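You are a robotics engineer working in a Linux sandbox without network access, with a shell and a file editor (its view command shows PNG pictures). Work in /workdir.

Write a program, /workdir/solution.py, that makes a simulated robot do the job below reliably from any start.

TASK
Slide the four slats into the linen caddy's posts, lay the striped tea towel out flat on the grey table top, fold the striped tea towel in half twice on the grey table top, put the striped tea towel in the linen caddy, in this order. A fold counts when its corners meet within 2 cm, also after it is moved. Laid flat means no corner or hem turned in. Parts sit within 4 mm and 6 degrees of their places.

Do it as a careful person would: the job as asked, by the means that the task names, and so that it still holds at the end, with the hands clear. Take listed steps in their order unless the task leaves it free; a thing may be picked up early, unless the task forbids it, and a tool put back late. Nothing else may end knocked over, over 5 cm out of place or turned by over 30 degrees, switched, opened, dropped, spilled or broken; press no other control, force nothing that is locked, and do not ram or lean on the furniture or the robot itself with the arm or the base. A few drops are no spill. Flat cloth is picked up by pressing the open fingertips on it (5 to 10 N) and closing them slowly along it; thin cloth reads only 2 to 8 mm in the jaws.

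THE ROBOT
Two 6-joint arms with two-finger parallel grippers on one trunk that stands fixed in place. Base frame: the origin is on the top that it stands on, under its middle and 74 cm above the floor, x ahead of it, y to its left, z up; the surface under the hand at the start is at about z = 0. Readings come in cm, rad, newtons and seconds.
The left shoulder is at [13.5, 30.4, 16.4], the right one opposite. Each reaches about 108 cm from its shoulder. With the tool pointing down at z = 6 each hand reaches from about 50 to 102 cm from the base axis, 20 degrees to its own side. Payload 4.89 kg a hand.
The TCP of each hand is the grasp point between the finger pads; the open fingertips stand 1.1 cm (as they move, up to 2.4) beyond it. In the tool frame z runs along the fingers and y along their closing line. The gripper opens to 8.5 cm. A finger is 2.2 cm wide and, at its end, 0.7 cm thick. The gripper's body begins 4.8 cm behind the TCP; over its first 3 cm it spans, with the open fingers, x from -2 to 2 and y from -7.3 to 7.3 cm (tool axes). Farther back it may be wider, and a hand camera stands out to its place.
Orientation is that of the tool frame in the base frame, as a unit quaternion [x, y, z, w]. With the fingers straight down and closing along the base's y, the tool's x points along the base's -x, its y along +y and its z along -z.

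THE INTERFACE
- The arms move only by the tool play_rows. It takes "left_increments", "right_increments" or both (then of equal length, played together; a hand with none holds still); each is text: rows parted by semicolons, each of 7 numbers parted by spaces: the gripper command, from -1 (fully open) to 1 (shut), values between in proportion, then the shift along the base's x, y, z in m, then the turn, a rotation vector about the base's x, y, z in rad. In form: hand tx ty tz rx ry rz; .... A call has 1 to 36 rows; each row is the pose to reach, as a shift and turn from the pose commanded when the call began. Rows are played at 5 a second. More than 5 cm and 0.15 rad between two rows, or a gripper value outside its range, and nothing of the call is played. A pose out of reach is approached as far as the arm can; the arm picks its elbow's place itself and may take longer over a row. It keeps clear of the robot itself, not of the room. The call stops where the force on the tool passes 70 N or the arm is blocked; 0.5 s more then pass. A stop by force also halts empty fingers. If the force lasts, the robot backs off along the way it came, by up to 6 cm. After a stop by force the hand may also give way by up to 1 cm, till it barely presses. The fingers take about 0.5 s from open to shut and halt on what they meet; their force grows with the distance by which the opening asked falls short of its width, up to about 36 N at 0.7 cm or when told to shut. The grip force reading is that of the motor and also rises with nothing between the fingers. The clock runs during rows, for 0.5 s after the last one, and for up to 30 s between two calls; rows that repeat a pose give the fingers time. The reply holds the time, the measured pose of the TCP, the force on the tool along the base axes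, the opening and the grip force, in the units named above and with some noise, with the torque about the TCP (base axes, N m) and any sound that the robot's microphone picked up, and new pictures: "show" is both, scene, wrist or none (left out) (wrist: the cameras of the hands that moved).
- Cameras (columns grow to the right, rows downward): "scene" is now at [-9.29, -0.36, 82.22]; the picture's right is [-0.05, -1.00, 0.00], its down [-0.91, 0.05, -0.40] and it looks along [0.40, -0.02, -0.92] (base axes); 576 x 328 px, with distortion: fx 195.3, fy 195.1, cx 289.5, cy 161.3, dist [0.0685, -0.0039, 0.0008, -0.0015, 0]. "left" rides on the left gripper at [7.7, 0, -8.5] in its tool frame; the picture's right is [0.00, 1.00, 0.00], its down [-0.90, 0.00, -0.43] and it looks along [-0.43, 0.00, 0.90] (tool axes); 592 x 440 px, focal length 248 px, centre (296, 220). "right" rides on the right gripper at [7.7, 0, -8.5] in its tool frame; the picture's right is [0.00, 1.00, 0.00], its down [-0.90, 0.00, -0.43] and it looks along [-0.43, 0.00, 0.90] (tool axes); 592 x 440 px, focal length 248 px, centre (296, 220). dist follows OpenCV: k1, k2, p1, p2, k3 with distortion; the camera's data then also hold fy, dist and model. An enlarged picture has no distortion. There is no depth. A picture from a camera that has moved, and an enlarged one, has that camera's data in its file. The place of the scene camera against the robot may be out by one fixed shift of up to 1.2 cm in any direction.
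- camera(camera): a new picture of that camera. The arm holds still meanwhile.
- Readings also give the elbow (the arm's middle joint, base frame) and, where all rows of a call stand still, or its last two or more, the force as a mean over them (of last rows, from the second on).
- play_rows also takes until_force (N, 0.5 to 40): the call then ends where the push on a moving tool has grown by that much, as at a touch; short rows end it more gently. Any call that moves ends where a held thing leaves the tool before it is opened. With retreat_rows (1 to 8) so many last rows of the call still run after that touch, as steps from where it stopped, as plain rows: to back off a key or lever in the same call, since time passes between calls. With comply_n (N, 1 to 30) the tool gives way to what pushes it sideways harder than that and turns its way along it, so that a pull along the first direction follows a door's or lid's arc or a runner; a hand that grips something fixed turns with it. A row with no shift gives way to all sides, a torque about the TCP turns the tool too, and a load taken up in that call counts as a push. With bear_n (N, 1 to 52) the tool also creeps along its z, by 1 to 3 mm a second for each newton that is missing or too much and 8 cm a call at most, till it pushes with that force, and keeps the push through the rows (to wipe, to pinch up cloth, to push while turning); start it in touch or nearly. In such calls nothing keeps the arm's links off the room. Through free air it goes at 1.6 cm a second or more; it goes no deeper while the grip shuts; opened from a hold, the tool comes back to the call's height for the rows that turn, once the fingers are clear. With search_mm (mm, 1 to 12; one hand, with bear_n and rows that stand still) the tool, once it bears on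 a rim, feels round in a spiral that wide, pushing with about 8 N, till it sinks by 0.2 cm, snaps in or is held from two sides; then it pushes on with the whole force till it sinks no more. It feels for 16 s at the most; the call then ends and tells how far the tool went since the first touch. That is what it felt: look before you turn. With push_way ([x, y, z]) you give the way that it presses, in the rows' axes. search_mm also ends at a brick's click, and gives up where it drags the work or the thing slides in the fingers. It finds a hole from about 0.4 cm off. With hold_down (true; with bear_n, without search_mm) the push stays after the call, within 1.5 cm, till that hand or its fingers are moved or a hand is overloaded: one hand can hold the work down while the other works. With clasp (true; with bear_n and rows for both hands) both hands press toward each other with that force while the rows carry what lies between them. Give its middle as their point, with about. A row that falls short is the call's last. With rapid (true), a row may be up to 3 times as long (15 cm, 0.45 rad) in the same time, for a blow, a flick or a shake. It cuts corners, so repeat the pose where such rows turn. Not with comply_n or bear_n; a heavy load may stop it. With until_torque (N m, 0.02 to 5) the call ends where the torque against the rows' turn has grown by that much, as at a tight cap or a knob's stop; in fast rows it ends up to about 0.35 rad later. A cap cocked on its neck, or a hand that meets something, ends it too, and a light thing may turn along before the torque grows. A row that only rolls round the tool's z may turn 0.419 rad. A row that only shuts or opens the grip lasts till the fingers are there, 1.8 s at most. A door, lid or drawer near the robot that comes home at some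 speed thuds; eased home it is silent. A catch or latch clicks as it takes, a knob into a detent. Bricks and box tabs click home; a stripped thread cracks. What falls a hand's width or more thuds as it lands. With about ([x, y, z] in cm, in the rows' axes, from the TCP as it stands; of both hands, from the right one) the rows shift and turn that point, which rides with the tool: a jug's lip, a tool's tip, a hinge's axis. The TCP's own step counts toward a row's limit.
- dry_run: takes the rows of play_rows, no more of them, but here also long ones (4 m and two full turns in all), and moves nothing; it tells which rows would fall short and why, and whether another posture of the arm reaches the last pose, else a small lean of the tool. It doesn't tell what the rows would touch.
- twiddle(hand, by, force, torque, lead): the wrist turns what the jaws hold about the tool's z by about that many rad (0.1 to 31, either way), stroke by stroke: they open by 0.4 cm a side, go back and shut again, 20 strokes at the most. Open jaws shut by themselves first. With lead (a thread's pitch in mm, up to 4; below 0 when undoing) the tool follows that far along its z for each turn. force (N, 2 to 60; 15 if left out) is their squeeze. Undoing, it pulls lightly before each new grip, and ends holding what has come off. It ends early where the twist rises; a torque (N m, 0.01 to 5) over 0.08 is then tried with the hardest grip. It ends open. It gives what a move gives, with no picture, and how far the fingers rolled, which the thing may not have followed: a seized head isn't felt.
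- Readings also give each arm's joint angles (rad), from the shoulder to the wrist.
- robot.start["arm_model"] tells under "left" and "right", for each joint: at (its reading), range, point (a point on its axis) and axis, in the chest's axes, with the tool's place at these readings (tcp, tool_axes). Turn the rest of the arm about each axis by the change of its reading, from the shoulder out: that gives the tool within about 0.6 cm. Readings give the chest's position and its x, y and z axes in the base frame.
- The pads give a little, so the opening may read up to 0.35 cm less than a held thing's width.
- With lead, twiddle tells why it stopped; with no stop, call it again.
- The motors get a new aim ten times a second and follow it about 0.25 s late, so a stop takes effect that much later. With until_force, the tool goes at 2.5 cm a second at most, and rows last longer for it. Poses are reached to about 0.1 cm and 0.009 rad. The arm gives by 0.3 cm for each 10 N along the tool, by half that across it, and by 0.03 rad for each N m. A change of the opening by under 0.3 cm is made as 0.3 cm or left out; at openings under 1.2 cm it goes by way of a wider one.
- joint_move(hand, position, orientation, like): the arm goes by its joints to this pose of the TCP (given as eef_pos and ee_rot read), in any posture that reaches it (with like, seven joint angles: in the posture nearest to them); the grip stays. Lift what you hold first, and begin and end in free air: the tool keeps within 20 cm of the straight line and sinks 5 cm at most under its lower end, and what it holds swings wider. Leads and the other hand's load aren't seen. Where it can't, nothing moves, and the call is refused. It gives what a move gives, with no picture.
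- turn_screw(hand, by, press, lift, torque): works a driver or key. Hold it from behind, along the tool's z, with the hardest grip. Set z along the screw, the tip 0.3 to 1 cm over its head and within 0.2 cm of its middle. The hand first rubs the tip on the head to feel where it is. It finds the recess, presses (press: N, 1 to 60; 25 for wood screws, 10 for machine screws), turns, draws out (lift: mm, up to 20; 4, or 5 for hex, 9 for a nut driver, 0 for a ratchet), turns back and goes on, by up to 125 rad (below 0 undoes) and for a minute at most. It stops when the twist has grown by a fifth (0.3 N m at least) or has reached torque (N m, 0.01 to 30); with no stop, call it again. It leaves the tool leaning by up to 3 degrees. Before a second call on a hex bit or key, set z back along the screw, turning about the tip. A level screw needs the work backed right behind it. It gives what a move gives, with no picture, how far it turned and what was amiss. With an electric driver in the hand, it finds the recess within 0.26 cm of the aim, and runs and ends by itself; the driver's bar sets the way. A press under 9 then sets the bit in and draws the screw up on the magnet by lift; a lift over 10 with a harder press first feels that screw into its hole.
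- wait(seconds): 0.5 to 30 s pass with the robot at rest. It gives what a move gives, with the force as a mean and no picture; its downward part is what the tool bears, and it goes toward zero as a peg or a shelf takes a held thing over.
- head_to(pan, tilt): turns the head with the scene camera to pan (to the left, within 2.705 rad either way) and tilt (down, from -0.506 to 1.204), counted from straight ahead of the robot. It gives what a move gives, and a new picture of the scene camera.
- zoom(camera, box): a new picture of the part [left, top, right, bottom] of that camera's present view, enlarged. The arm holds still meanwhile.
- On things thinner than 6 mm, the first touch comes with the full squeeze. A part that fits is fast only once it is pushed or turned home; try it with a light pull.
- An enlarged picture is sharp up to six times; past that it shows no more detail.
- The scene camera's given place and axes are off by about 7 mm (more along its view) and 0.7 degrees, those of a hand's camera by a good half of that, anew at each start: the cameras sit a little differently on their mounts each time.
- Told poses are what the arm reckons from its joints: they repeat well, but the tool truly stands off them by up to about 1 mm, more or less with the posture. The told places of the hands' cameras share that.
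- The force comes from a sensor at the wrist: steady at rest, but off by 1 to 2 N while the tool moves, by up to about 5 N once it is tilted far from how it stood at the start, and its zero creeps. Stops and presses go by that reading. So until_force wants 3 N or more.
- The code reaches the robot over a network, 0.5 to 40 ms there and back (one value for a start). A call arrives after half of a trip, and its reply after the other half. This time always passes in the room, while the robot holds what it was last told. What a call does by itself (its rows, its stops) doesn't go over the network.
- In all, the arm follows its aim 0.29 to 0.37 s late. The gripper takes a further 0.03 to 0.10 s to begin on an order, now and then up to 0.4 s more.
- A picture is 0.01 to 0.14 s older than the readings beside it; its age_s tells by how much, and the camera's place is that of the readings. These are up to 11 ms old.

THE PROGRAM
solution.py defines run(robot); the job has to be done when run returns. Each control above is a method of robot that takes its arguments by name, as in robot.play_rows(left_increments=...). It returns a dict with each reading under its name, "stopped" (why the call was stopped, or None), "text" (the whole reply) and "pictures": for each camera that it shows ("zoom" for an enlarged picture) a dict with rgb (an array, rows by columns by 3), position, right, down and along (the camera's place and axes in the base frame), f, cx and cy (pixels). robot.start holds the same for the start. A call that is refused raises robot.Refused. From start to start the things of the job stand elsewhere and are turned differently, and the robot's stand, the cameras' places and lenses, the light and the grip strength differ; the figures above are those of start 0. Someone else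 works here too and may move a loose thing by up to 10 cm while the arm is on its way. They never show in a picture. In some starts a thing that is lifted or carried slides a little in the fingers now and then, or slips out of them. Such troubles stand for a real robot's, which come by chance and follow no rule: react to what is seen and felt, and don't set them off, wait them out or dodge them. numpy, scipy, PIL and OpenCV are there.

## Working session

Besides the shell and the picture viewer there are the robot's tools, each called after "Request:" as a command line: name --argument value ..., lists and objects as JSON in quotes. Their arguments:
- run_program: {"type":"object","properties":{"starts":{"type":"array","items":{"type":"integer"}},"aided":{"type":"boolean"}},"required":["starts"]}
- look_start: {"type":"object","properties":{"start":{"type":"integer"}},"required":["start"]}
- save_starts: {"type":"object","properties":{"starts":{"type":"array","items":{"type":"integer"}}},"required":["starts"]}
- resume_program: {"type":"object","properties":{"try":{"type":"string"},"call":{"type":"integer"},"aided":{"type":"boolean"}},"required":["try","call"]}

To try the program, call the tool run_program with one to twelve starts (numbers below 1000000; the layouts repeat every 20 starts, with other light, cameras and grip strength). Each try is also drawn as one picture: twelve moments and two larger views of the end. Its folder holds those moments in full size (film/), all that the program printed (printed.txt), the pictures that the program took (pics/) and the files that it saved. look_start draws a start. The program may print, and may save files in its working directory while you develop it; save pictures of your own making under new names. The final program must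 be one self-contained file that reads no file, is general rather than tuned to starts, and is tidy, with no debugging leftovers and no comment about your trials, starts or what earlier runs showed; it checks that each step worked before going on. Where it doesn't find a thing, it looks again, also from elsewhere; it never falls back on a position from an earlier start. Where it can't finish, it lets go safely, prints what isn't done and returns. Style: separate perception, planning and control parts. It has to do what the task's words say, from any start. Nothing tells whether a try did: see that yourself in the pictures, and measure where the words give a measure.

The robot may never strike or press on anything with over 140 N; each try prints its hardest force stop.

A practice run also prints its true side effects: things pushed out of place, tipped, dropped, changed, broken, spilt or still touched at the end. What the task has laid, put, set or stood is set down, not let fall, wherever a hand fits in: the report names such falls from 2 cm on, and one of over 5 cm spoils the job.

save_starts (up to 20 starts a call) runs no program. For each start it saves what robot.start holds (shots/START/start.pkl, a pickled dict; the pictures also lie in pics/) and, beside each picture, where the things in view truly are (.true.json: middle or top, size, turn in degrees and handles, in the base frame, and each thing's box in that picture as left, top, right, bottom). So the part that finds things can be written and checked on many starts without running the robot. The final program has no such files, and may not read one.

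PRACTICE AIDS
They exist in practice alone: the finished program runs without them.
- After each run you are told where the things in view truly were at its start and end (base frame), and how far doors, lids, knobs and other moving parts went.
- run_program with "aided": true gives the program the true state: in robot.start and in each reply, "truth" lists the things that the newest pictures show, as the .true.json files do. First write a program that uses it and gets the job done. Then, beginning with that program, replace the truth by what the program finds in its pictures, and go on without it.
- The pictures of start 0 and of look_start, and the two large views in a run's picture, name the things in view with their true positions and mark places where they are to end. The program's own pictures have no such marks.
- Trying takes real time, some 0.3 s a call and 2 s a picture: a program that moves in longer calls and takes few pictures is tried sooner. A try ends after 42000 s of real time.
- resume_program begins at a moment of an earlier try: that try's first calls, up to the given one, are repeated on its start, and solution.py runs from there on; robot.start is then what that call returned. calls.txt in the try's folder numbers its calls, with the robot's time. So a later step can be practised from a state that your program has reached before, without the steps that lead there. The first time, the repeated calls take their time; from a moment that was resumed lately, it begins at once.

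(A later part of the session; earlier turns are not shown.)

Request:
run_program --starts '[237,238,239,240,241,242,243,244,245,246,247,248]' --aided true

```text
start 237: the program ran to its end; ended at 1253 s after 582 calls; force stops 0; side effects: none; picture: runs/112_start237/film.png
truly, at the start (base frame, cm): linen caddy middle [45.5, 7.5, 3.2], turned 90.0 degrees; long green slat middle [43.5, 23.1, 3.3], turned 179.0 degrees; short green slat middle [43.6, 26.5, 3.3], turned 179.0 degrees; short green slat middle [43.6, 29.9, 3.3], turned 179.0 degrees; long green slat middle [43.7, 33.3, 3.3], turned 179.0 degrees; striped tea towel middle [44.3, -27.4, 2.1], its own corners [[32.4, -29.8, 0.1], [35.9, -20.3, 0.1], [41.0, -20.1, 0.1], [53.1, -34.0, 0.1]], 21% lying open; grey table top top [27.0, -11.0, 0.0], turned 90.0 degrees; linen caddy top [45.5, 7.5, 0.8], turned 90.0 degrees; slat rack middle [43.6, 28.2, 1.1], turned 89.0 degrees
truly, at the end (base frame, cm): linen caddy middle [45.4, 7.5, 3.2], turned 90.0 degrees; long green slat middle [45.4, -3.5, 3.3], turned -180.0 degrees; short green slat middle [59.3, 7.5, 3.3], turned 90.0 degrees; short green slat middle [31.4, 7.4, 3.3], turned 90.0 degrees; long green slat middle [45.5, 18.4, 3.3], turned -180.0 degrees; striped tea towel middle [45.5, 9.0, 1.2], its own corners [[33.6, 15.9, 0.9], [34.3, 16.4, 1.6], [33.4, 13.4, 1.2], [34.2, 14.0, 2.9]], 27% lying open; grey table top top [27.0, -11.0, 0.0], turned 90.0 degrees; linen caddy top [45.4, 7.5, 0.8], turned 90.0 degrees; slat rack middle [43.6, 28.2, 1.1], turned 89.0 degrees
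flaws []

start 238: the program ran to its end; ended at 819 s after 458 calls; force stops 0; side effects: none; picture: runs/112_start238/film.png
truly, at the start (base frame, cm): linen caddy middle [45.5, 7.5, 3.2], turned 90.0 degrees; long green slat middle [45.8, 23.0, 3.3], turned -177.0 degrees; short green slat middle [45.6, 26.4, 3.3], turned -177.0 degrees; short green slat middle [45.5, 29.8, 3.3], turned -177.0 degrees; long green slat middle [45.3, 33.2, 3.3], turned -177.0 degrees; striped tea towel middle [44.3, -27.4, 2.1], its own corners [[32.4, -29.8, 0.1], [35.9, -20.3, 0.1], [41.0, -20.1, 0.1], [53.1, -34.0, 0.1]], 21% lying open; grey table top top [27.0, -11.0, 0.0], turned 90.0 degrees; linen caddy top [45.5, 7.5, 0.8], turned 90.0 degrees; slat rack middle [45.6, 28.1, 1.1], turned 93.0 degrees
truly, at the end (base frame, cm): linen caddy middle [45.5, 7.5, 3.2], turned 90.0 degrees; long green slat middle [45.5, -3.5, 3.3], turned 180.0 degrees; short green slat middle [59.5, 7.6, 3.3], turned -90.0 degrees; short green slat middle [31.5, 7.5, 3.3], turned -90.0 degrees; long green slat middle [45.5, 18.5, 3.3], turned -180.0 degrees; striped tea towel middle [45.8, 8.2, 1.4], its own corners [[33.3, 13.6, 1.3], [34.2, 14.0, 1.5], [34.0, 14.3, 0.9], [34.4, 14.0, 1.1]], 26% lying open; grey table top top [27.0, -11.0, 0.0], turned 90.0 degrees; linen caddy top [45.5, 7.5, 0.8], turned 90.0 degrees; slat rack middle [45.5, 28.3, 1.1], turned 93.0 degrees
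Setback: stopped in row 12 (left hand): the held thing left the tool; the commanded pose is now the measured one
Setback: stopped in row 11 (right hand): the held thing left the tool; the commanded pose is now the measured one
Setback: stopped in row 7 (left hand): the held thing left the tool; the commanded pose is now the measured one
flaws []

start 239: the program ran to its end; ended at 796 s after 389 calls; force stops 0; side effects: none; picture: runs/112_start239/film.png
truly, at the start (base frame, cm): linen caddy middle [49.2, 6.7, 3.2], turned 93.0 degrees; long green slat middle [49.6, 23.0, 3.3], turned 179.0 degrees; short green slat middle [49.6, 26.4, 3.3], turned 179.0 degrees; short green slat middle [49.6, 29.8, 3.3], turned 179.0 degrees; long green slat middle [49.7, 33.2, 3.3], turned 179.0 degrees; striped tea towel middle [44.3, -27.4, 2.1], its own corners [[32.4, -29.8, 0.1], [35.9, -20.3, 0.1], [41.0, -20.1, 0.1], [53.1, -34.0, 0.1]], 21% lying open; grey table top top [27.0, -11.0, 0.0], turned 90.0 degrees; linen caddy top [49.2, 6.7, 0.8], turned 93.0 degrees; slat rack middle [49.6, 28.1, 1.1], turned 89.0 degrees
truly, at the end (base frame, cm): linen caddy middle [49.2, 6.7, 3.2], turned 93.0 degrees; long green slat middle [49.8, -4.2, 3.3], turned -177.0 degrees; short green slat middle [63.1, 7.5, 3.3], turned 93.0 degrees; short green slat middle [35.2, 5.9, 3.3], turned 93.0 degrees; long green slat middle [48.6, 17.7, 3.3], turned -177.0 degrees; striped tea towel middle [49.3, 7.0, 1.2], its own corners [[37.0, 12.6, 1.6], [37.0, 12.1, 1.0], [37.8, 12.7, 1.0], [37.6, 12.4, 0.9]], 26% lying open; grey table top top [27.0, -11.0, 0.0], turned 90.0 degrees; linen caddy top [49.2, 6.7, 0.8], turned 93.0 degrees; slat rack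 middle [49.6, 28.2, 1.1], turned 89.0 degrees
Setback: stopped in row 3 (left hand): the held thing left the tool; the commanded pose is now the measured one
flaws []

start 240: the program ran to its end; ended at 583 s after 292 calls; force stops 0; side effects: none; picture: runs/112_start240/film.png
truly, at the start (base frame, cm): linen caddy middle [49.1, 16.6, 3.2], turned 97.0 degrees; long green slat middle [45.5, 32.9, 3.3], turned -180.0 degrees; short green slat middle [45.5, 36.3, 3.3], turned -180.0 degrees; short green slat middle [45.5, 39.7, 3.3], turned -180.0 degrees; long green slat middle [45.5, 43.1, 3.3], turned -180.0 degrees; striped tea towel middle [44.3, -17.4, 2.1], its own corners [[32.4, -19.8, 0.1], [35.9, -10.3, 0.1], [41.0, -10.1, 0.1], [53.1, -24.0, 0.1]], 21% lying open; grey table top top [27.0, -1.0, 0.0], turned 90.0 degrees; linen caddy top [49.1, 16.6, 0.8], turned 97.0 degrees; slat rack middle [45.5, 38.0, 1.1], turned 90.0 degrees
truly, at the end (base frame, cm): linen caddy middle [49.1, 16.6, 3.2], turned 97.0 degrees; long green slat middle [50.6, 5.7, 3.3], turned -173.0 degrees; short green slat middle [63.0, 18.3, 3.3], turned 97.0 degrees; short green slat middle [35.3, 14.7, 3.3], turned 97.0 degrees; long green slat middle [47.8, 27.5, 3.3], turned -173.0 degrees; striped tea towel middle [49.5, 17.2, 1.3], its own corners [[37.0, 21.4, 1.2], [37.1, 21.7, 1.5], [37.2, 22.1, 0.9], [37.4, 22.3, 1.0]], 27% lying open; grey table top top [27.0, -1.0, 0.0], turned 90.0 degrees; linen caddy top [49.1, 16.6, 0.8], turned 97.0 degrees; slat rack middle [45.5, 38.0, 1.1], turned 90.0 degrees
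flaws []

start 241: the program ran to its end; ended at 562 s after 287 calls; force stops 0; side effects: none; picture: runs/112_start241/film.png
truly, at the start (base frame, cm): linen caddy middle [46.4, 8.1, 3.2], turned 91.0 degrees; long green slat middle [46.7, 23.8, 3.3], turned -177.0 degrees; short green slat middle [46.6, 27.2, 3.3], turned -177.0 degrees; short green slat middle [46.4, 30.5, 3.3], turned -177.0 degrees; long green slat middle [46.2, 33.9, 3.3], turned -177.0 degrees; striped tea towel middle [44.3, -27.4, 2.1], its own corners [[32.4, -29.8, 0.1], [35.9, -20.3, 0.1], [41.0, -20.1, 0.1], [53.1, -34.0, 0.1]], 21% lying open; grey table top top [27.0, -11.0, 0.0], turned 90.0 degrees; linen caddy top [46.4, 8.1, 0.8], turned 91.0 degrees; slat rack middle [46.5, 28.9, 1.1], turned 93.0 degrees
truly, at the end (base frame, cm): linen caddy middle [46.4, 8.1, 3.2], turned 91.0 degrees; long green slat middle [46.4, -2.9, 3.3], turned -179.0 degrees; short green slat middle [60.3, 8.2, 3.3], turned -89.0 degrees; short green slat middle [32.4, 7.8, 3.3], turned -89.0 degrees; long green slat middle [46.1, 19.0, 3.3], turned -179.0 degrees; striped tea towel middle [46.8, 9.0, 1.3], its own corners [[34.3, 14.3, 1.2], [35.3, 14.9, 1.7], [35.3, 15.3, 1.1], [35.6, 15.4, 1.2]], 26% lying open; grey table top top [27.0, -11.0, 0.0], turned 90.0 degrees; linen caddy top [46.4, 8.1, 0.8], turned 91.0 degrees; slat rack middle [46.5, 28.9, 1.1], turned 93.0 degrees
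flaws []

start 242: the program ran to its end; ended at 749 s after 355 calls; force stops 0; side effects: none; picture: runs/112_start242/film.png
truly, at the start (base frame, cm): linen caddy middle [46.8, 7.6, 3.2], turned 90.0 degrees; long green slat middle [46.1, 24.2, 3.3], turned 174.0 degrees; short green slat middle [46.5, 27.6, 3.3], turned 174.0 degrees; short green slat middle [46.9, 30.9, 3.3], turned 174.0 degrees; long green slat middle [47.2, 34.3, 3.3], turned 174.0 degrees; striped tea towel middle [44.3, -27.4, 2.1], its own corners [[32.4, -29.8, 0.1], [35.9, -20.3, 0.1], [41.0, -20.1, 0.1], [53.1, -34.0, 0.1]], 21% lying open; grey table top top [27.0, -11.0, 0.0], turned 90.0 degrees; linen caddy top [46.8, 7.6, 0.8], turned 90.0 degrees; slat rack middle [46.7, 29.3, 1.1], turned 84.0 degrees
truly, at the end (base frame, cm): linen caddy middle [46.8, 7.6, 3.2], turned 90.0 degrees; long green slat middle [46.8, -3.4, 3.3], turned -180.0 degrees; short green slat middle [60.7, 7.7, 3.3], turned 90.0 degrees; short green slat middle [32.7, 7.4, 3.3], turned 90.0 degrees; long green slat middle [46.6, 18.5, 3.3], turned -180.0 degrees; striped tea towel middle [46.6, 7.4, 1.2], its own corners [[35.0, 13.4, 2.1], [34.7, 12.8, 1.2], [34.9, 13.0, 1.1], [34.7, 13.3, 0.9]], 26% lying open; grey table top top [27.0, -11.0, 0.0], turned 90.0 degrees; linen caddy top [46.8, 7.6, 0.8], turned 90.0 degrees; slat rack middle [46.7, 29.3, 1.1], turned 84.0 degrees
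flaws []

start 243: the program ran to its end; ended at 632 s after 313 calls; force stops 0; side effects: none; picture: runs/112_start243/film.png
truly, at the start (base frame, cm): linen caddy middle [46.7, 8.1, 3.2], turned 89.0 degrees; long green slat middle [48.4, 23.8, 3.3], turned -178.0 degrees; short green slat middle [48.3, 27.2, 3.3], turned -178.0 degrees; short green slat middle [48.2, 30.6, 3.3], turned -178.0 degrees; long green slat middle [48.1, 34.0, 3.3], turned -178.0 degrees; striped tea towel middle [44.3, -27.4, 2.1], its own corners [[32.4, -29.8, 0.1], [35.9, -20.3, 0.1], [41.0, -20.1, 0.1], [53.1, -34.0, 0.1]], 21% lying open; grey table top top [27.0, -11.0, 0.0], turned 90.0 degrees; linen caddy top [46.7, 8.1, 0.8], turned 89.0 degrees; slat rack middle [48.2, 28.9, 1.1], turned 92.0 degrees
truly, at the end (base frame, cm): linen caddy middle [46.6, 8.1, 3.2], turned 89.0 degrees; long green slat middle [46.5, -2.8, 3.3], turned 179.0 degrees; short green slat middle [60.5, 7.9, 3.3], turned -91.0 degrees; short green slat middle [32.7, 8.4, 3.3], turned -91.0 degrees; long green slat middle [46.8, 19.0, 3.3], turned 179.0 degrees; striped tea towel middle [46.9, 8.9, 1.3], its own corners [[34.9, 15.0, 1.8], [35.1, 15.0, 1.5], [35.3, 14.6, 1.3], [35.3, 14.8, 1.1]], 27% lying open; grey table top top [27.0, -11.0, 0.0], turned 90.0 degrees; linen caddy top [46.6, 8.1, 0.8], turned 89.0 degrees; slat rack middle [48.2, 29.0, 1.1], turned 92.0 degrees
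flaws []

start 244: the program ran to its end; ended at 682 s after 362 calls; force stops 0; side effects: none; picture: runs/112_start244/film.png
truly, at the start (base frame, cm): linen caddy middle [54.1, 16.8, 3.2], turned 93.0 degrees; long green slat middle [47.8, 34.2, 3.3], turned -173.0 degrees; short green slat middle [47.4, 37.6, 3.3], turned -173.0 degrees; short green slat middle [47.0, 41.0, 3.3], turned -173.0 degrees; long green slat middle [46.6, 44.3, 3.3], turned -173.0 degrees; striped tea towel middle [49.3, -17.4, 2.1], its own corners [[37.4, -19.8, 0.1], [40.9, -10.3, 0.1], [46.0, -10.1, 0.1], [58.1, -24.0, 0.1]], 21% lying open; grey table top top [32.0, -1.0, 0.0], turned 90.0 degrees; linen caddy top [54.1, 16.8, 0.8], turned 93.0 degrees; slat rack middle [47.2, 39.3, 1.1], turned 97.0 degrees
truly, at the end (base frame, cm): linen caddy middle [54.1, 16.8, 3.2], turned 93.0 degrees; long green slat middle [54.4, 5.8, 3.3], turned -177.0 degrees; short green slat middle [68.1, 17.2, 3.3], turned -87.0 degrees; short green slat middle [40.2, 15.9, 3.3], turned -87.0 degrees; long green slat middle [53.6, 27.7, 3.3], turned -177.0 degrees; striped tea towel middle [54.5, 17.2, 1.2], its own corners [[42.3, 22.8, 1.6], [42.7, 22.7, 1.3], [42.9, 22.8, 1.1], [42.8, 23.3, 1.0]], 26% lying open; grey table top top [32.0, -1.0, 0.0], turned 90.0 degrees; linen caddy top [54.1, 16.8, 0.8], turned 93.0 degrees; slat rack middle [47.2, 39.2, 1.1], turned 97.0 degrees
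Setback: the fingers don't get round the slat
flaws []

start 245: the program ran to its end; ended at 820 s after 391 calls; force stops 0; side effects: none; picture: runs/112_start245/film.png
truly, at the start (base frame, cm): linen caddy middle [45.5, 7.5, 3.2], turned 90.0 degrees; long green slat middle [42.3, 23.8, 3.3], turned 176.0 degrees; short green slat middle [42.6, 27.2, 3.3], turned 176.0 degrees; short green slat middle [42.8, 30.6, 3.3], turned 176.0 degrees; long green slat middle [43.0, 34.0, 3.3], turned 176.0 degrees; striped tea towel middle [44.3, -27.4, 2.1], its own corners [[32.4, -29.8, 0.1], [35.9, -20.3, 0.1], [41.0, -20.1, 0.1], [53.1, -34.0, 0.1]], 21% lying open; grey table top top [27.0, -11.0, 0.0], turned 90.0 degrees; linen caddy top [45.5, 7.5, 0.8], turned 90.0 degrees; slat rack middle [42.7, 28.9, 1.1], turned 86.0 degrees
truly, at the end (base frame, cm): linen caddy middle [45.5, 7.5, 3.2], turned 90.0 degrees; long green slat middle [45.5, 18.5, 3.3], turned 180.0 degrees; short green slat middle [31.5, 7.7, 3.3], turned 90.0 degrees; short green slat middle [59.4, 7.6, 3.3], turned 90.0 degrees; long green slat middle [45.7, -3.4, 3.3], turned 180.0 degrees; striped tea towel middle [45.8, 7.8, 1.2], its own corners [[33.6, 14.3, 1.8], [33.6, 13.6, 1.1], [34.6, 13.7, 1.1], [34.5, 13.8, 0.9]], 26% lying open; grey table top top [27.0, -11.0, 0.0], turned 90.0 degrees; linen caddy top [45.5, 7.5, 0.8], turned 90.0 degrees; slat rack middle [42.7, 29.2, 1.1], turned 86.0 degrees
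flaws []

start 246: the program ran to its end; ended at 555 s after 285 calls; force stops 0; side effects: none; picture: runs/112_start246/film.png
truly, at the start (base frame, cm): linen caddy middle [45.5, 7.5, 3.2], turned 90.0 degrees; long green slat middle [44.4, 23.2, 3.3], turned -176.0 degrees; short green slat middle [44.2, 26.6, 3.3], turned -176.0 degrees; short green slat middle [44.0, 30.0, 3.3], turned -176.0 degrees; long green slat middle [43.8, 33.4, 3.3], turned -176.0 degrees; striped tea towel middle [44.3, -27.4, 2.1], its own corners [[32.4, -29.8, 0.1], [35.9, -20.3, 0.1], [41.0, -20.1, 0.1], [53.1, -34.0, 0.1]], 21% lying open; grey table top top [27.0, -11.0, 0.0], turned 90.0 degrees; linen caddy top [45.5, 7.5, 0.8], turned 90.0 degrees; slat rack middle [44.1, 28.3, 1.1], turned 94.0 degrees
truly, at the end (base frame, cm): linen caddy middle [45.5, 7.5, 3.2], turned 90.0 degrees; long green slat middle [45.5, -3.5, 3.3], turned 180.0 degrees; short green slat middle [59.5, 7.4, 3.3], turned -90.0 degrees; short green slat middle [31.6, 7.5, 3.3], turned -90.0 degrees; long green slat middle [45.5, 18.5, 3.3], turned 180.0 degrees; striped tea towel middle [45.7, 7.9, 1.4], its own corners [[33.9, 13.5, 1.3], [34.0, 13.6, 1.5], [33.5, 13.4, 0.9], [33.9, 13.0, 1.1]], 26% lying open; grey table top top [27.0, -11.0, 0.0], turned 90.0 degrees; linen caddy top [45.5, 7.5, 0.8], turned 90.0 degrees; slat rack middle [44.1, 28.3, 1.1], turned 94.0 degrees
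flaws []

start 247: the program ran to its end; ended at 775 s after 384 calls; force stops 0; side effects: none; picture: runs/112_start247/film.png
truly, at the start (base frame, cm): linen caddy middle [40.5, 7.5, 3.2], turned 90.0 degrees; long green slat middle [42.6, 23.0, 3.3], turned -178.0 degrees; short green slat middle [42.5, 26.4, 3.3], turned -178.0 degrees; short green slat middle [42.4, 29.8, 3.3], turned -178.0 degrees; long green slat middle [42.3, 33.2, 3.3], turned -178.0 degrees; striped tea towel middle [39.3, -27.4, 2.1], its own corners [[27.4, -29.8, 0.1], [30.9, -20.3, 0.1], [36.0, -20.1, 0.1], [48.1, -34.0, 0.1]], 21% lying open; grey table top top [22.0, -11.0, 0.0], turned 90.0 degrees; linen caddy top [40.5, 7.5, 0.8], turned 90.0 degrees; slat rack middle [42.4, 28.1, 1.1], turned 92.0 degrees
truly, at the end (base frame, cm): linen caddy middle [40.4, 7.4, 3.2], turned 90.0 degrees; long green slat middle [40.4, -3.6, 3.3], turned 180.0 degrees; short green slat middle [54.3, 7.4, 3.3], turned -90.0 degrees; short green slat middle [26.4, 7.5, 3.3], turned -90.0 degrees; long green slat middle [40.5, 18.4, 3.3], turned 180.0 degrees; striped tea towel middle [41.1, 7.8, 1.2], its own corners [[28.9, 13.8, 1.7], [29.1, 13.8, 1.4], [29.6, 13.7, 1.1], [29.6, 13.8, 0.9]], 27% lying open; grey table top top [22.0, -11.0, 0.0], turned 90.0 degrees; linen caddy top [40.4, 7.4, 0.8], turned 90.0 degrees; slat rack middle [42.4, 28.0, 1.1], turned 92.0 degrees
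flaws []

start 248: the program ran to its end; ended at 619 s after 315 calls; force stops 0; side effects: none; picture: runs/112_start248/film.png
truly, at the start (base frame, cm): linen caddy middle [48.4, 7.9, 3.2], turned 92.0 degrees; long green slat middle [44.3, 23.7, 3.3], turned -179.0 degrees; short green slat middle [44.3, 27.1, 3.3], turned -179.0 degrees; short green slat middle [44.2, 30.5, 3.3], turned -179.0 degrees; long green slat middle [44.2, 33.9, 3.3], turned -179.0 degrees; striped tea towel middle [44.3, -27.4, 2.1], its own corners [[32.4, -29.8, 0.1], [35.9, -20.3, 0.1], [41.0, -20.1, 0.1], [53.1, -34.0, 0.1]], 21% lying open; grey table top top [27.0, -11.0, 0.0], turned 90.0 degrees; linen caddy top [48.4, 7.9, 0.8], turned 92.0 degrees; slat rack middle [44.2, 28.8, 1.1], turned 91.0 degrees
truly, at the end (base frame, cm): linen caddy middle [48.4, 7.9, 3.2], turned 92.0 degrees; long green slat middle [48.8, -3.0, 3.3], turned -178.0 degrees; short green slat middle [62.3, 8.4, 3.3], turned 92.0 degrees; short green slat middle [34.4, 7.3, 3.3], turned 92.0 degrees; long green slat middle [47.8, 18.9, 3.3], turned -178.0 degrees; striped tea towel middle [48.5, 8.3, 1.3], its own corners [[36.0, 13.9, 1.4], [36.7, 14.0, 1.5], [37.0, 14.1, 1.0], [37.3, 14.3, 1.1]], 26% lying open; grey table top top [27.0, -11.0, 0.0], turned 90.0 degrees; linen caddy top [48.4, 7.9, 0.8], turned 92.0 degrees; slat rack middle [44.2, 28.8, 1.1], turned 91.0 degrees
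Setback: stopped in row 6 (left hand): the held thing left the tool; the commanded pose is now the measured one
flaws []
```

```bash
cd /workdir && ls runs | tail -14 && cat dev/pz.py && cat dev/t71.py && cat dev/packs.py && cat dev/seq.py && cat dev/lg.sh
```

```text
110_start217
111_start217
112_start237
112_start238
112_start239
112_start240
112_start241
112_start242
112_start243
112_start244
112_start245
112_start246
112_start247
112_start248
import sys
sys.path.insert(0,'/workdir/dev')
from packs import *
ims=[];names=[]
for run in sys.argv[2:]:
    for d,n,h in snaps(run):
        ims.append(top(view_of(d+'/snap_%03d.pkl'%n),1.0 if h=='right' else 1.8,(10,14) if h=='right' else (15,12),int(__import__("os").environ.get("PX",13)))); names.append(d.split('/')[-1].replace('start','')+' %d'%n)
mont(ims,int(sys.argv[1]),'/workdir/v/a.png',1.,names)
import glob,re,ast,numpy as np,collections
R=collections.defaultdict(list)
for f in sorted(glob.glob('runs/0[4-7]*/log.txt')):
    P=None; last=None; s2=None
    for l in open(f):
        m=re.match(r'TEST (\d+ )?(\{.*\})',l)
        if m:
            try: P=ast.literal_eval(m.group(2))
            except: pass
        if ' PIC ' in l and '([[' in l:
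            t=ast.literal_eval(l[l.index('([['):]); c=np.array(t[0]); last=(np.linalg.norm(c[:,None]-c,axis=-1).max(),t[2],l.split()[0][1:])
        if l.startswith('STAGE fold2'): s2=last[0]
        if l.startswith('STAGE stowed') and P and 'stow_aside' in P: R[(f[5:8],P['stow_aside'])].append('%s:%.1f>%.1f(%.1f)'%(f[14:17].strip('/l'),s2 or 0,last[0],last[1]))
for k in sorted(R): print(k,' '.join(R[k]))
import sys,glob,re
sys.path.insert(0,'/workdir/dev')
from top import *
def snaps(run):
    for d in sorted(glob.glob(f'/workdir/runs/{run}_*')):
        for l in open(d+'/log.txt'):
            m=re.match(r'#(\d+) PIC (\w+) .*stripes_show',l)
            if m: yield d,int(m.group(1)),m.group(2)
if __name__=='__main__':
    for hand,out in (('right','a'),('left','b')):
        ims=[];names=[]
        for run in sys.argv[1:]:
            for d,n,h in snaps(run):
                if h==hand:
                    ims.append(top(view_of(d+'/snap_%03d.pkl'%n),1.0 if h=='right' else 1.8,(10,14) if h=='right' else (15,12),11)); names.append(d.split('/')[-1].replace('start','')+' %d'%n)
        if ims: mont(ims,6 if hand=='right' else 7,f'/workdir/v/{out}.png',1.,names)
"""Compact story of each run: looks, actions, setbacks."""
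import sys, re, glob, ast
import numpy as np
for run in sorted(glob.glob('/workdir/runs/'+sys.argv[1]+'*')):
    out=[]; last=None; z=None; op=''
    for l in open(run+'/log.txt'):
        m=re.match(r'#(\d+) t=([\d.]+) (\S+)',l)
        if m:
            n,t,who=m.groups()
            for a in ('take_flat','take_hem','take_up','take_out','let_go','fold_lengthwise','fold_across','stow'):
                if a in who and a!=last:
                    if a=='let_go': out.append('!'+op)
                    else: out.append(a.replace('take_','').replace('fold_','').upper())
                    last=a
            ops=re.findall(r'op([\d.]+)',l)
            if ops and 'let_go' not in who: op='/'.join(ops)
        elif l.startswith('#') and 'PIC' in l and '([[' in l:
            c=np.array(ast.literal_eval(l[l.index('([['):])[0]); n=l.split()[0][1:]
        elif l.startswith('TOWEL'):
            a=float(re.search(r'area ([\d.]+)',l).group(1)); s=np.array(re.search(r'size \[([^\]]*)\]',l).group(1).split(),float); u=float(re.search(r'uneven ([\d.]+)',l).group(1))
            if a>0.9:
                near=c[np.argsort(c[:,0])[:2]]; near=near[np.argsort(-near[:,1])]
                mis=np.abs(s-[30.8,46]*2).max()
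                out.append('[#%s %s z%.1f,%.1f]'%(n,'flat' if mis<1.3 and u<1.9 and a>0.96 else 'a%.2f m%.1f u%.1f'%(a,mis,u),*near[:,2]))
            else: out.append('[%.2f]'%a)
            last=None if last!='take_up' else last
        elif l.startswith('SETBACK'): out.append('SB:'+l[8:40].strip())
    print(run[-3:],'t=%s'%t,re.sub(r'(OUT !\S+ )+','OUT ',' '.join(out)).replace('LENGTHWISE','F1').replace('ACROSS','F2'))
#!/bin/bash
# lg.sh run from to
awk -v a=$2 -v b=$3 '/^#/{n=substr($1,2)+0} n>=a&&n<=b' /workdir/runs/$1/log.txt | grep -v "peek" | sed 's/ T\[[^]]*\]//g; s/stopped in row//; s/the force on the tool changed.*//' | cut -c1-${4:-210}
```

```bash
cd /workdir && cat src/54_towel_plans.py src/74_towel.py
```

```text
# ======================================================================================
# Planning: the towel
# ======================================================================================

PINCH_OPENING = 3.6
PINCH_ASIDE = 2.2
PINCH_RADIUS = 31.0
CORNER_OPENING = 4.9
TURNOVER_ASIDE = 3.6
STOW_ASIDE = 3.6
HANDS_APART = 17.0
CADDY_BERTH = 4.0
SLIDING_OPENING = 7.5
SCOOP_TILT = 1.3
SCOOP_OPENINGS = (6.0, 4.8, 3.6, 2.4)


def tips_at(point, turn):
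    """The pose, turned so from fingers down, that has the closed fingertips at this point."""
    return Pose(np.array(point, float), turn * FINGERS_DOWN).nudged([0.0, 0.0, -FINGERTIP, 0.0, 0.0, 0.0])


def tip_pose(place, height, yaw):
    """Fingers down, with their tips so high over this place."""
    return tips_at(at_height(place, height), spin(yaw))


@dataclass(frozen=True)
class Rail:
    """A stance of both hands: side by side round a point at their tips' height, with their cameras outside.

    The lean tells how far the fingers point ahead instead of down.
    """
    x: float
    y: float
    z: float
    span: float
    turn: float = 0.0
    lean: float = 0.0

    @staticmethod
    def of(poses):
        left, right = (poses[hand].outward(FINGERTIP * UP) for hand in HANDS)
        lean = np.arcsin(poses[LEFT].turn.apply(UP)[0])
        return Rail(*(left + right) / 2, distance(left, right), wrap(heading(left - right) - np.pi / 2), lean)

    def poses(self):
        half = at_height(self.span / 2 * left_of(direction(self.turn)))
        return {hand: tips_at((self.x, self.y, self.z) + SIDE[hand] * half,
                              Rotation.from_euler("YZ", [-self.lean, self.turn - SIDE[hand] * np.pi / 2]))
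                for hand in HANDS}

    def within_reach(self):
        wrist = self.poses()[LEFT].outward(-TOOL_LENGTH * UP)
        return reach_to_spare(LEFT, wrist - TOOL_LENGTH * UP) > 0.5


@dataclass(frozen=True)
class Hold:
    """A stance of the right hand: the place of its tips, and how far the fingers point left instead of down."""
    x: float
    y: float
    z: float
    tilt: float = 0.0
    yaw: float = 0.0
    bank: float = 0.0

    @staticmethod
    def of(poses):
        yaw, bank, tilt = (poses[RIGHT].turn * FINGERS_DOWN.inv()).as_euler("ZYX")
        return Hold(*poses[RIGHT].outward(FINGERTIP * UP), tilt, yaw, bank)

    def poses(self):
        return {RIGHT: tips_at((self.x, self.y, self.z), Rotation.from_euler("ZYX", [self.yaw, self.bank, self.tilt]))}


def blend(first, last, part):
    return type(first)(*(1 - part) * np.array(astuple(first)) + part * np.array(astuple(last)))


def stance_paths(stances, step):
    """Paths from stance to stance, going at most so many cm in a row."""
    stages = []
    for first, last in zip(stances, stances[1:]):
        rough = [blend(first, last, part).poses() for part in np.linspace(0.0, 1.0, 7)]
        stride = max(max(distance(a[hand].place, b[hand].place), 32 * (a[hand].turn * b[hand].turn.inv()).magnitude())
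                     for a, b in zip(rough, rough[1:]) for hand in a)
        stages += [blend(first, last, part).poses() for part in eased(6 * stride / step)]
    return {hand: [stage[hand] for stage in stages] for hand in stages[0]}


def corner_pinch(hand, corner, deeper=0.0):
    """A true corner is taken by its hem, with the outer fingertip down on the table; any other from both sides."""
    place, yaw, lean = corner.place + 2.0 * corner.inward, heading(corner.inward), np.zeros(2)
    if corner.is_true:
        place, yaw = corner.place + PINCH_ASIDE * corner.hem + (CORNER_OPENING / 2 - 0.6) * corner.across, heading(corner.hem)
        lean = 0.05 * left_of(-corner.across)
    twist = wrist_angle(hand, place, yaw)
    yaw += np.clip(twist, 0.1 - WRIST_RANGE, WRIST_RANGE - 0.1) - twist
    return tips_at(at_height(place + deeper * corner.inward), Rotation.from_rotvec(at_height(lean)) * spin(yaw))


def is_free(hand, pose, width, room):
    """Whether the fingers can be set down on the table in this pose."""
    fingers = pose.outward(finger_skin(width))
    return (distance(pose.place[:2], ARM_BASE[hand]) > PINCH_RADIUS - 1.0 and within_reach(hand, pose.place + 8.0 * UP)
            and pose.place[0] < room.far - 0.5 and pose.place[1] > room.right + 0.5
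            and min(wall.gap(fingers) for wall in [room.caddy, *slots(room.caddy)]) > 0.2)


def can_pinch(hand, corner, room):
    return is_free(hand, corner_pinch(hand, corner), CORNER_OPENING, room)


def hem_rail(hem, aside, depth):
    """The stance over a hem's corners, so far from its ends and so far inside it."""
    left, right = (hem[hand].place + aside * hem[hand].hem + depth * hem[hand].edge for hand in HANDS)
    return Rail(*(left + right) / 2, 0.0, distance(left, right), heading(left - right) - np.pi / 2)


def can_fold(towel, room):
    return all(can_pinch(hand, corner, room) for side in (FAR, NEAR) for hand, corner in towel.hem(side).items())


def leads_to(corner, place):
    """Whether this is a true corner whose hem may well end at that place."""
    way = place[:2] - corner.place
    return corner.is_true and corner.hem @ unit(way) > 0.8 and -8.0 < np.linalg.norm(way) - TOWEL_LONG < 1.5


def hem_ends(towel, room):
    """The two ends of a hem, one for each hand. By its far hem the towel is turned over, which bares tucked corners."""
    pairs = [{LEFT: left, RIGHT: right} for left, right in itertools.permutations(towel.corners, 2)
             if left.place[1] > right.place[1] and (leads_to(left, right.place) or leads_to(right, left.place))
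             and towel.hem_shows(left.place, right.place)
             and can_pinch(LEFT, left, room) and can_pinch(RIGHT, right, room)]
    clear = [pair for pair in pairs if pair[LEFT].is_true and pair[RIGHT].is_true and not towel.lies_open()]
    return max(clear or pairs, key=lambda pair: pair[LEFT].place[0], default=None)


def first_holds(towel, room):
    """The hands and corners by which the towel can be taken up, best first. An open towel has its sides swapped."""
    swap = towel.lies_open()
    choices = [(hand, corner) for hand in HANDS for corner in towel.corners if can_pinch(hand, corner, room)]
    return sorted(choices, reverse=True, key=lambda choice: (
        choice[0] == RIGHT, choice[1].score + choice[1].freedom + swap * choice[1].place[1] / TOWEL_LONG))


def second_hold(towel, room, hand, held):
    """The corner for the free hand: the other end of the held hem, or else the farthest one."""
    choices = [corner for corner in towel.corners
               if SIDE[hand] * (corner.place[1] - held[1]) > HANDS_APART and can_pinch(hand, corner, room)]
    return max(choices, default=None,
               key=lambda corner: (leads_to(corner, held), distance(corner.place, held[:2]) + 8.0 * corner.is_true))


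def hanging_rail(room, span, height):
    """Where the towel hangs free beyond the table's far edge; the hands lean out as far as that needs."""
    rail = Rail(room.far + 3.0, room.left - CADDY_BERTH - max(span + 2 * PINCH_ASIDE, TOWEL_LONG) / 2, height, span)
    while rail.lean < 0.55 and not rail.within_reach():
        rail = replace(rail, lean=rail.lean + 0.05)
    return rail


def spreading_rail(room, span):
    """Where the held hem is laid, so that the towel lies on the table and the right hand can pinch it again."""
    rail = replace(hanging_rail(room, span, 0.5), x=room.far - TOWEL_SHORT + 0.3, lean=0.0)
    if span > TOWEL_LONG:
        rail = replace(rail, x=min(rail.x + 4.0, 37.0))
    while (distance(rail.poses()[RIGHT].place[:2], ARM_BASE[RIGHT]) < PINCH_RADIUS + 2.8
           and rail.y - span / 2 > room.right + 5.0 and rail.y + span / 2 > -23.0):
        rail = replace(rail, y=rail.y - 0.5)
    return rail


def folding_rails(held, far_hem):
    """The arch on which the near hem is laid on the far one; fingers that lean back leave its corners flat."""
    laid = replace(hem_rail(far_hem, PINCH_ASIDE, 2.15), z=1.6, span=held.span, lean=-0.25)
    return [replace(blend(held, laid, part), z=height) for part, height in ((0.2, 7.0), (0.5, 11.5), (0.8, 8.0))] + [laid]


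def edge_slide(towel, corner, inside, goal):
    """The poses between which two fingertips, so far inside one end, slide the towel until that end points
    to the right and has this corner at the goal."""
    corners = towel.oblong()
    ends = 0.42 * corners[[NEAR_RIGHT, NEAR_LEFT]] + 0.58 * corners[[FAR_RIGHT, FAR_LEFT]]
    along = unit(ends[1] - ends[0])
    side = 1.0 if corner == FAR_RIGHT else -1.0
    start = tip_pose(ends[int(side < 0)] + side * inside * along, 0.0, heading(along))
    turned = tip_pose(start.place, 0.0, side * np.pi / 2)
    return start, turned.shifted(at_height(goal) - turned.outward(start.inward(at_height(corners[corner]))))


def scoop_holds(x, edge):
    """The stances in which the closing lower fingertip rises close beside the table's right edge."""
    return [Hold(x, edge - 0.35 + 0.7 * part, 0.3 - 0.55 * part, SCOOP_TILT)
            for part in np.linspace(1.0, 0.0, len(SCOOP_OPENINGS))]


def bending_holds(hold):
    """The stances in which the held hem band is bent up well, and then about as far as it stays by itself."""
    return [replace(hold, x=hold.x - 1.55 * (1 - np.cos(angle)), z=hold.z + 1.55 * np.sin(angle), bank=-angle)
            for angle in (1.15, 0.35)]


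def turnover_holds(hold, laid):
    """The arch over which the strip's end is turned like a page: the held corner leads, so that the free one falls
    forward, and it comes down from the near side, which draws the free one flat."""
    arch = [(0.04, 0.7, 4.0, 0.84, 0.12, -0.31), (0.16, 3.2, 7.5, 0.0, 0.45, -0.45), (0.35, 7.0, 12.4, -0.3, 0.57, -0.43),
            (0.59, 9.0, 13.6, -0.64, 0.56, -0.2), (0.81, 8.6, 9.4, -0.97, 0.4, 0.1),
            (0.94, 4.0, 5.2, -1.05, 0.1, 0.25), (0.97, 0.0, 3.2, -1.05, 0.0, 0.15)]
    return [Hold(blend(hold, laid, part).x - nearer, blend(hold, laid, part).y, *rest) for part, nearer, *rest in arch] + [laid]


def caddy_hold(caddy, along, across, height, tilt=0.0, turn=0.0, bank=0.0):
    """A stance over the caddy in which the fingers lean toward its far wall."""
    yaw = wrap(caddy.pose.yaw, np.pi)
    return Hold(*caddy.pose.place + spin(yaw).apply([along, across, height]), tilt, yaw - np.pi / 2 + turn, bank)


def stowing_holds(caddy, across):
    """The way over the caddy's far wall and down to its floor. The hand banks until the towel hangs plumb below the
    held corner, and draws it in aslant, so that the free corner trails and doesn't curl under."""
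    way = [(16.0, -2.4, 29.0, 0.25, 0.0, 0.5), (15.0, -2.4, 16.0, 0.3, 0.0, 0.45), (3.0, across - 2.8, 8.0, 0.5, 0.2, 0.18),
           (-4.0, across + 0.3, 5.2, 0.5, 0.15), (-8.0, across, 3.4, 0.4)]
    return [caddy_hold(caddy, *stance) for stance in way]


def floor_pinch(towel, caddy):
    """A pinch on a towel in the caddy, as far from its outline as the walls allow."""
    place = TOWEL_MAP.places(ndimage.maximum_position(ndimage.distance_transform_edt(towel.cells)))
    place = caddy.pose.outward(np.clip(caddy.pose.inward(at_height(place)), -7.5, 7.5))
    return tip_pose(place, CADDY_FLOOR + 1.0, wrap(caddy.pose.yaw, np.pi) + np.pi / 2)


# ======================================================================================
# The job: the towel
# ======================================================================================

class ClothHands:
    """The ways in which the hands take hold of cloth, move it and let it go."""

    def __init__(self, arms):
        self.arms = arms

    def holds(self, hand):
        return self.arms.widths[hand] == 0.0 and 0.1 < self.arms.opening(hand) < 2.0

    def check(self, hands):
        if not all(map(self.holds, hands)):
            raise Setback("the towel is not in the fingers")

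    def touch(self, hand):
        free = self.arms.force(hand)[2]
        for _ in range(3):
            self.arms.push(hand, -3.0 * UP, 4.0)
            if self.arms.force(hand)[2] > free + 0.9:
                return

    def gather(self, hands, widths, anchor, press=0.2):
        """Press the open fingertips on the cloth through these openings; the finger on the anchor's side stays put."""
        arms = self.arms
        for hand in hands:
            self.touch(hand)
        shifts = [(tip_reach(width) - tip_reach(widths[0]) - press + 0.02 * (k % 2)) * UP + (widths[0] - width) / 2 * anchor
                  for k, width in enumerate(widths)]
        arms.follow({hand: [arms.aims[hand].shifted(shift) for shift in shifts] for hand in hands}, dict.fromkeys(hands, widths))
        arms.shift(hands, 2.0 * UP)

    def close(self, hands, width, anchor=0.0):
        """Take up the cloth between the open fingers; tells whether they hold it."""
        self.gather(hands, np.r_[np.arange(width, 2.6, -0.45), 2.1, 1.4, 0.0], anchor)
        return all(map(self.holds, hands))

    def pinch(self, poses, width=PINCH_OPENING, anchor=0.0, height=CLEAR_HEIGHT):
        self.arms.travel({hand: pose.shifted(1.5 * UP) for hand, pose in poses.items()}, height, width=width)
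        return self.close(poses, width, anchor)

    def carry(self, *stances, step=2.5):
        self.arms.lead(*stances, step=step)
        self.check(stances[0].poses())

    def pull(self):
        """The force with which the towel draws the two hands together."""
        return (self.arms.force(RIGHT)[1] - self.arms.force(LEFT)[1]) / 2

    def tighten(self, step):
        """Draw the hands apart until the cloth between them is taut; returns their span."""
        self.arms.rest()
        slack, rail = self.pull(), Rail.of(self.arms.aims)
        while self.pull() < slack + 1.3:
            if rail.span > np.hypot(TOWEL_LONG, TOWEL_SHORT):
                raise Setback("the towel doesn't come taut between the hands")
            rail = replace(rail, span=rail.span + step)
            self.carry(rail)
        return rail.span

    def shake(self, hands):
        swings = 4.8 * np.sin(np.arange(1, 13) * np.pi / 2)
        self.arms.follow({hand: [self.arms.aims[hand].shifted([swing, 0.0, 0.0]) for swing in swings] for hand in hands})
        self.arms.rest(1.5)
        self.check(hands)

    def stroke_off(self, width, length, height):
        """Open both hands, and stroke the cloth that was in them flat toward the robot."""
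        self.arms.grip(HANDS, width)
        low = replace(Rail.of(self.arms.aims), z=height + tip_reach(width) - FINGERTIP)
        self.arms.lead(low, replace(low, x=low.x - length), replace(low, x=low.x - length, z=4.0), step=1.5)

    def slide(self, start, goal):
        """Draw the cloth over the table under the right hand's open fingertips."""
        self.arms.travel({RIGHT: start.shifted(1.5 * UP)}, width=SLIDING_OPENING)
        self.touch(RIGHT)
        self.arms.drag(RIGHT, goal, 2.0)

    def scoop(self, x, edge):
        """Take what stands out over the table's right edge by its faces, lifting it from below."""
        arms, holds = self.arms, scoop_holds(x, edge)
        arms.travel(Hold(x, edge - 8.0, 11.0, 0.75).poses(), width=SCOOP_OPENINGS[0])
        try:
            arms.lead(replace(holds[0], y=edge - 4.0), holds[0], step=3.5)
            arms.follow({RIGHT: [hold.poses()[RIGHT] for hold in holds]}, {RIGHT: SCOOP_OPENINGS})
            arms.grip([RIGHT], 0.0)
            self.check([RIGHT])
        except Setback:
            self.leave_edge(holds[-1])
            raise
        return holds[-1]

    def leave_edge(self, hold):
        self.arms.grip([RIGHT], SCOOP_OPENINGS[0])
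        self.arms.lead(replace(hold, y=hold.y - 5.0), Hold(hold.x, hold.y - 7.5, 11.0, 0.75), step=3.5)

    def bend_up(self, x, edge):
        """Bend up the corners of a hem that lies at this x and stands out over the table's right edge."""
        bent, eased_off = bending_holds(self.scoop(x - 0.8, edge))
        try:
            self.arms.lead(bent, eased_off, step=3.0)
        finally:
            self.leave_edge(eased_off)

    def press(self):
        self.touch(RIGHT)
        self.arms.move({RIGHT: raised(self.arms.aims[RIGHT], CLEAR_HEIGHT)})

    def smooth(self, corner, inward, yaw, height):
        """Stroke the right hand's closed fingertips out toward a corner, and press it down."""
        start, end = (tip_pose(corner + inside * inward, height, yaw) for inside in (5.0, 1.0))
        self.arms.travel({RIGHT: start}, width=0.5)
        self.arms.move({RIGHT: end}, step=1.5)
        self.press()

    def pat(self, place, yaw):
        """Press a bulge of the cloth down."""
        self.arms.travel({RIGHT: tip_pose(place, 5.0, yaw)}, width=1.5)
        self.press()


class TowelFolder:
    """Spreads the towel, folds it twice and lays it in the caddy."""

    def __init__(self, arms, cameras, watch):
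        self.arms, self.cameras, self.watch = arms, cameras, watch
        self.hands = ClothHands(arms)
        self.room = None
        self.turnovers = self.failures = 0
        self.last_attempt = False
        self.flaws = []

    def put_away(self, attempts=4):
        """Do it all, from the start again where a step fails; returns what is amiss after the last attempt."""
        turns = iter(range(attempts - 1, -1, -1))

        def attempt():
            self.last_attempt = next(turns) == 0
            strip = self.fold_lengthwise(self.spread())
            self.insist(strip.lies_folded(1, 1.6), "the first fold has not come out even")
            pack = self.fold_across(strip)
            self.insist(pack.lies_folded(2, 2.8) and self.stripes_show(RIGHT, pack, 1.0), "the second fold has not come out even")
            pack = self.stow(pack)
            self.insist(pack and pack.lies_folded(2, 4.5) and self.stripes_show(LEFT, pack, CADDY_FLOOR + 1.0),
                        "the towel has not come to lie folded in the caddy")
            return True

        keep_trying(attempt, self.let_go, attempts, "the towel can't be folded and stowed")
        return self.flaws

    def insist(self, done, flaw):
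        """A flaw is a setback, but the last attempt is carried through in spite of it."""
        if not done:
            if not self.last_attempt:
                raise Setback(flaw)
            self.flaws.append(flaw)

    def stripes_show(self, hand, pack, height):
        corners = np.array([at_height(corner, height) for corner in np.roll(pack.oblong(), -np.argmax(pack.size()), axis=0)])
        return stripes_run_through(self.cameras.look(hand, corners), corners)

    def glance(self, hand):
        """The towel as this hand sees it on the table; the other hand stays put if it holds the towel."""
        caddy = self.watch.caddy
        x, y = self.room.far - 26.0 if self.room else caddy.pose.place[0] - 5.0, caddy.pose.place[1]
        pose = viewpoint([x, y - 41.0, 0.0] if hand == RIGHT else [min(x - 1.0, 43.0), y - 19.0, 0.0], 0.0, 0.13, 54.0)
        idle = {other: OUT_OF_THE_WAY[other] for other in HANDS if not self.hands.holds(other)}
        self.arms.travel(idle | {hand: pose}, width=FULL_OPENING)
        self.arms.rest()
        view = self.cameras.look(hand, block((47.0, y - 46.0), (30.0, 42.0), 0.0))
        self.room = replace(self.room, caddy=caddy) if self.room else find_room(view, caddy)
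        return self.room and Towel.on_table(view, self.room)

    def look(self, hands=(RIGHT, LEFT)):
        towel = next(filter(None, map(self.glance, hands)), None)
        if towel is None:
            raise Setback("the towel is not to be seen")
        return towel

    def look_into_caddy(self):
        return Towel.in_caddy(self.watch.measure(), self.watch.caddy)

    def fetch(self):
        """The towel on the table; if it is in the caddy, it is taken out first."""
        towel = self.glance(RIGHT)
        if towel is None:
            stowed = self.look_into_caddy()
            if stowed:
                self.take_out(stowed)
        return towel or self.look()

    def spread(self):
        return keep_trying(self.flatten, self.let_go, 24, "the towel doesn't come to lie flat")

    def flatten(self):
        """Bring the towel one step nearer to lying flat; returns it once it does, with its corners ready to be taken."""
        towel = self.fetch()
        flat = towel.lies_flat() and can_fold(towel, self.room)
        if flat and min(self.rim_heights(towel.hem(NEAR)).values()) > 0.75:
            return towel
        patience = 2 if towel.lies_open() else 1
        ends = hem_ends(towel, self.room) if self.failures < patience and self.turnovers < 3 * patience else None
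        self.turnovers = self.turnovers + 1 if ends and not flat else 0
        self.failures += 1
        if ends:
            self.take_hem(ends)
        else:
            self.take_up(towel, max(self.failures - patience, 0))
        self.lay_out()
        self.failures = 0
        return None

    def rim_heights(self, hem):
        """How far the rim stands up at each of these corners; where it does, the jaws can get it by its faces."""
        views = {hand: [] for hand in HANDS}
        for depth in (9.5, 0.5):
            self.arms.travel(replace(hem_rail(hem, PINCH_ASIDE, depth), z=5.0).poses(), height=7.0, width=PINCH_OPENING)
            self.arms.rest()
            for hand in HANDS:
                views[hand].append(self.cameras.look(hand, block(hem[hand].place + 2.5 * hem[hand].inward, (4.5, 4.5), 2.0)))
        return {hand: rim_height(views[hand], hem[hand]) for hand in HANDS}

    def take_hem(self, ends):
        self.hands.pinch({hand: corner_pinch(hand, ends[hand]) for hand in HANDS}, CORNER_OPENING)
        for hand in HANDS:
            if not self.hands.holds(hand):
                self.take_corner(hand, ends[hand])

    def take_corner(self, hand, corner):
        if not any(self.hands.pinch({hand: corner_pinch(hand, corner, deeper)}, CORNER_OPENING) for deeper in (0.0, 1.2)):
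            raise Setback("the fingers don't get hold of the towel")

    def take_up(self, towel, rank):
        """Draw the towel out by one corner, the best one or one of lower rank, so that the other hand finds a second."""
        choices = first_holds(towel, self.room)
        if not choices:
            raise Setback("the towel is out of reach")
        holder, corner = choices[rank % len(choices)]
        self.watch.stand_back()
        self.take_corner(holder, corner)
        self.trail(holder)
        corner = second_hold(self.look([OTHER[holder]]), self.room, OTHER[holder], self.arms.aims[holder].place)
        if corner is None:
            raise Setback("no second corner is within reach")
        self.take_corner(OTHER[holder], corner)

    def trail(self, hand):
        """Let the towel hang from one hand and draw it out along the table."""
        arms, room = self.arms, self.room
        start, end = np.array([44.0, room.left - 6.0]), np.array([44.0, max(room.right + 4.0, room.left - 60.0)])
        while not within_reach(hand, at_height(end, 2 * CLEAR_HEIGHT)):
            end[1] += 1.0
        while reach_to_spare(hand, at_height(start, 58.0)) < 0.0 and start[0] > 25.0:
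            start[0] -= 1.0
        arms.travel({OTHER[hand]: FAR_ASIDE[OTHER[hand]]})
        arms.move({hand: raised(arms.aims[hand], 22.0)}, {hand: tip_pose(start, 55.0, np.pi / 2)})
        self.hands.shake([hand])
        arms.move({hand: tip_pose(end, 0.6, np.pi / 2)}, step=3.5)

    def lay_out(self):
        """Stretch the towel between the hands and draw it over the far edge onto the table."""
        arms, hands = self.arms, self.hands
        aloft = replace(hanging_rail(self.room, Rail.of(arms.aims).span - 1.0, 36.0), x=48.0, lean=0.0)
        arms.move({hand: raised(arms.aims[hand], 18.0) for hand in HANDS}, aloft.poses(), step=3.5)
        span = hands.tighten(0.8)
        hands.carry(replace(aloft, span=span - 0.8))
        hands.shake(HANDS)
        beyond = hanging_rail(self.room, span - 0.4, 31.0)
        hands.carry(beyond, step=3.0)
        arms.rest()
        hands.carry(replace(beyond, x=beyond.x - 2.0, z=18.0), spreading_rail(self.room, beyond.span))
        hands.stroke_off(PINCH_OPENING, 5.0, 0.4)

    def fold_lengthwise(self, towel):
        """Take the near hem by its raised corners and lay it on the far one."""
        arms, hands, near = self.arms, self.hands, towel.hem(NEAR)
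        hands.pinch(hem_rail(near, PINCH_ASIDE, 0.5).poses(), anchor=at_height(near[LEFT].edge), height=0.0)
        hands.check(HANDS)
        *arch, laid = folding_rails(Rail.of(arms.aims), towel.hem(FAR))
        hands.carry(*arch, laid, step=2.0)
        arms.grip(HANDS, 1.6)
        arms.lead(replace(laid, x=laid.x + 4.0, lean=-0.15), replace(laid, x=laid.x + 4.0, z=6.0, lean=0.0), step=1.2)
        return self.look()

    def fold_across(self, strip):
        """Slide the strip's right end over the table's edge, take it there and turn it over onto the left end."""
        arms, hands, edge = self.arms, self.hands, self.room.right
        overhang = 2.0 + np.clip(strip.size()[FAR] - TOWEL_LONG, 0.4, 1.4)
        hands.slide(*edge_slide(strip, FAR_RIGHT, 5.3, (strip.oblong()[FAR_LEFT][0], edge - overhang)))
        corners = self.look().oblong()
        if abs(corners[FAR_LEFT][1] - (edge - overhang + strip.size()[FAR])) > 2.0:
            raise Setback("the towel has not slid along with the fingers")
        before = self.look([LEFT]).oblong()[FAR_LEFT]
        hands.bend_up(corners[FAR_RIGHT][0], edge)
        hold = hands.scoop(corners[FAR_RIGHT][0] - TURNOVER_ASIDE, edge)
        slip = np.clip(self.look([LEFT]).oblong()[FAR_LEFT] - before, -2.0, 2.0)
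        arms.travel({LEFT: OUT_OF_THE_WAY[LEFT]})
        corners, depth = corners + slip, hold.y - (edge - overhang) - 0.7 * slip[1]
        laid = Hold(corners[FAR_LEFT][0] - TURNOVER_ASIDE + 0.3, corners[FAR_LEFT][1] - depth + 0.9, 1.6, -1.05)
        hands.carry(*turnover_holds(hold, laid), step=2.2)
        arms.lead(replace(laid, z=laid.z + 0.6), width=1.4)
        arms.lead(replace(laid, y=laid.y + depth + 2.0, z=laid.z + 0.6), step=1.0)
        arms.lead(replace(laid, y=laid.y + depth + 3.0, z=10.0, tilt=-0.5), step=4.0)
        hands.smooth(corners[FAR_LEFT], unit([-1.0, -1.0]), -np.pi / 4, 1.2)
        hands.pat(corners[NEAR_LEFT] + [1.8, 2.0 - TOWEL_LONG / 2], -np.pi / 4)
        return self.look([RIGHT])

    def stow(self, pack):
        """Turn the folded towel round, take its open end and draw it over the caddy's far wall onto the floor."""
        arms, hands, edge = self.arms, self.hands, self.room.right
        corner = (self.room.far - 26.0, edge - 2.8)
        hands.slide(*edge_slide(pack, FAR_LEFT, 7.0, corner))
        self.watch.measure()
        self.watch.stand_back()
        hold = hands.scoop(corner[0] + STOW_ASIDE, edge)
        caddy, across = self.watch.caddy, TOWEL_SHORT / 4 - STOW_ASIDE
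        beyond, *inward = stowing_holds(caddy, across)
        hands.carry(Hold(hold.x, edge + 5.0, 10.0, 0.6, bank=beyond.bank / 2), Hold(hold.x, edge + 14.0, 29.0, bank=beyond.bank))
        hands.carry(beyond, step=3.0)
        hands.carry(*inward, step=2.0)
        arms.grip([RIGHT], 1.8)
        arms.lead(caddy_hold(caddy, -10.0, across, 6.0, 0.4), step=1.5)
        arms.lead(caddy_hold(caddy, -10.0, across, 11.0), step=1.5, width=PINCH_OPENING)
        spot = caddy_hold(caddy, -10.0, TOWEL_SHORT / 4, 0.0)
        hands.smooth(np.array([spot.x, spot.y]), direction(spot.yaw + np.pi / 4), spot.yaw, CADDY_FLOOR + 1.2)
        return self.look_into_caddy()

    def take_out(self, towel):
        """Lift the towel out of the caddy and draw it out along the table."""
        self.watch.stand_back()
        self.hands.pinch({RIGHT: floor_pinch(towel, self.watch.caddy)}, CORNER_OPENING)
        self.hands.check([RIGHT])
        self.trail(RIGHT)
        self.let_go()

    def let_go(self):
        """After a setback: lay down what is still held, and open both hands."""
        arms, holds = self.arms, self.hands.holds
        for hand in sorted(HANDS, key=lambda each: holds(each) * arms.opening(each)):
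            if holds(hand) and not holds(OTHER[hand]) and arms.aims[hand].place[2] > FINGERTIP + 3.0:
                self.trail(hand)
            arms.grip([hand], PINCH_OPENING)
            arms.travel({hand: OUT_OF_THE_WAY[hand]})
```

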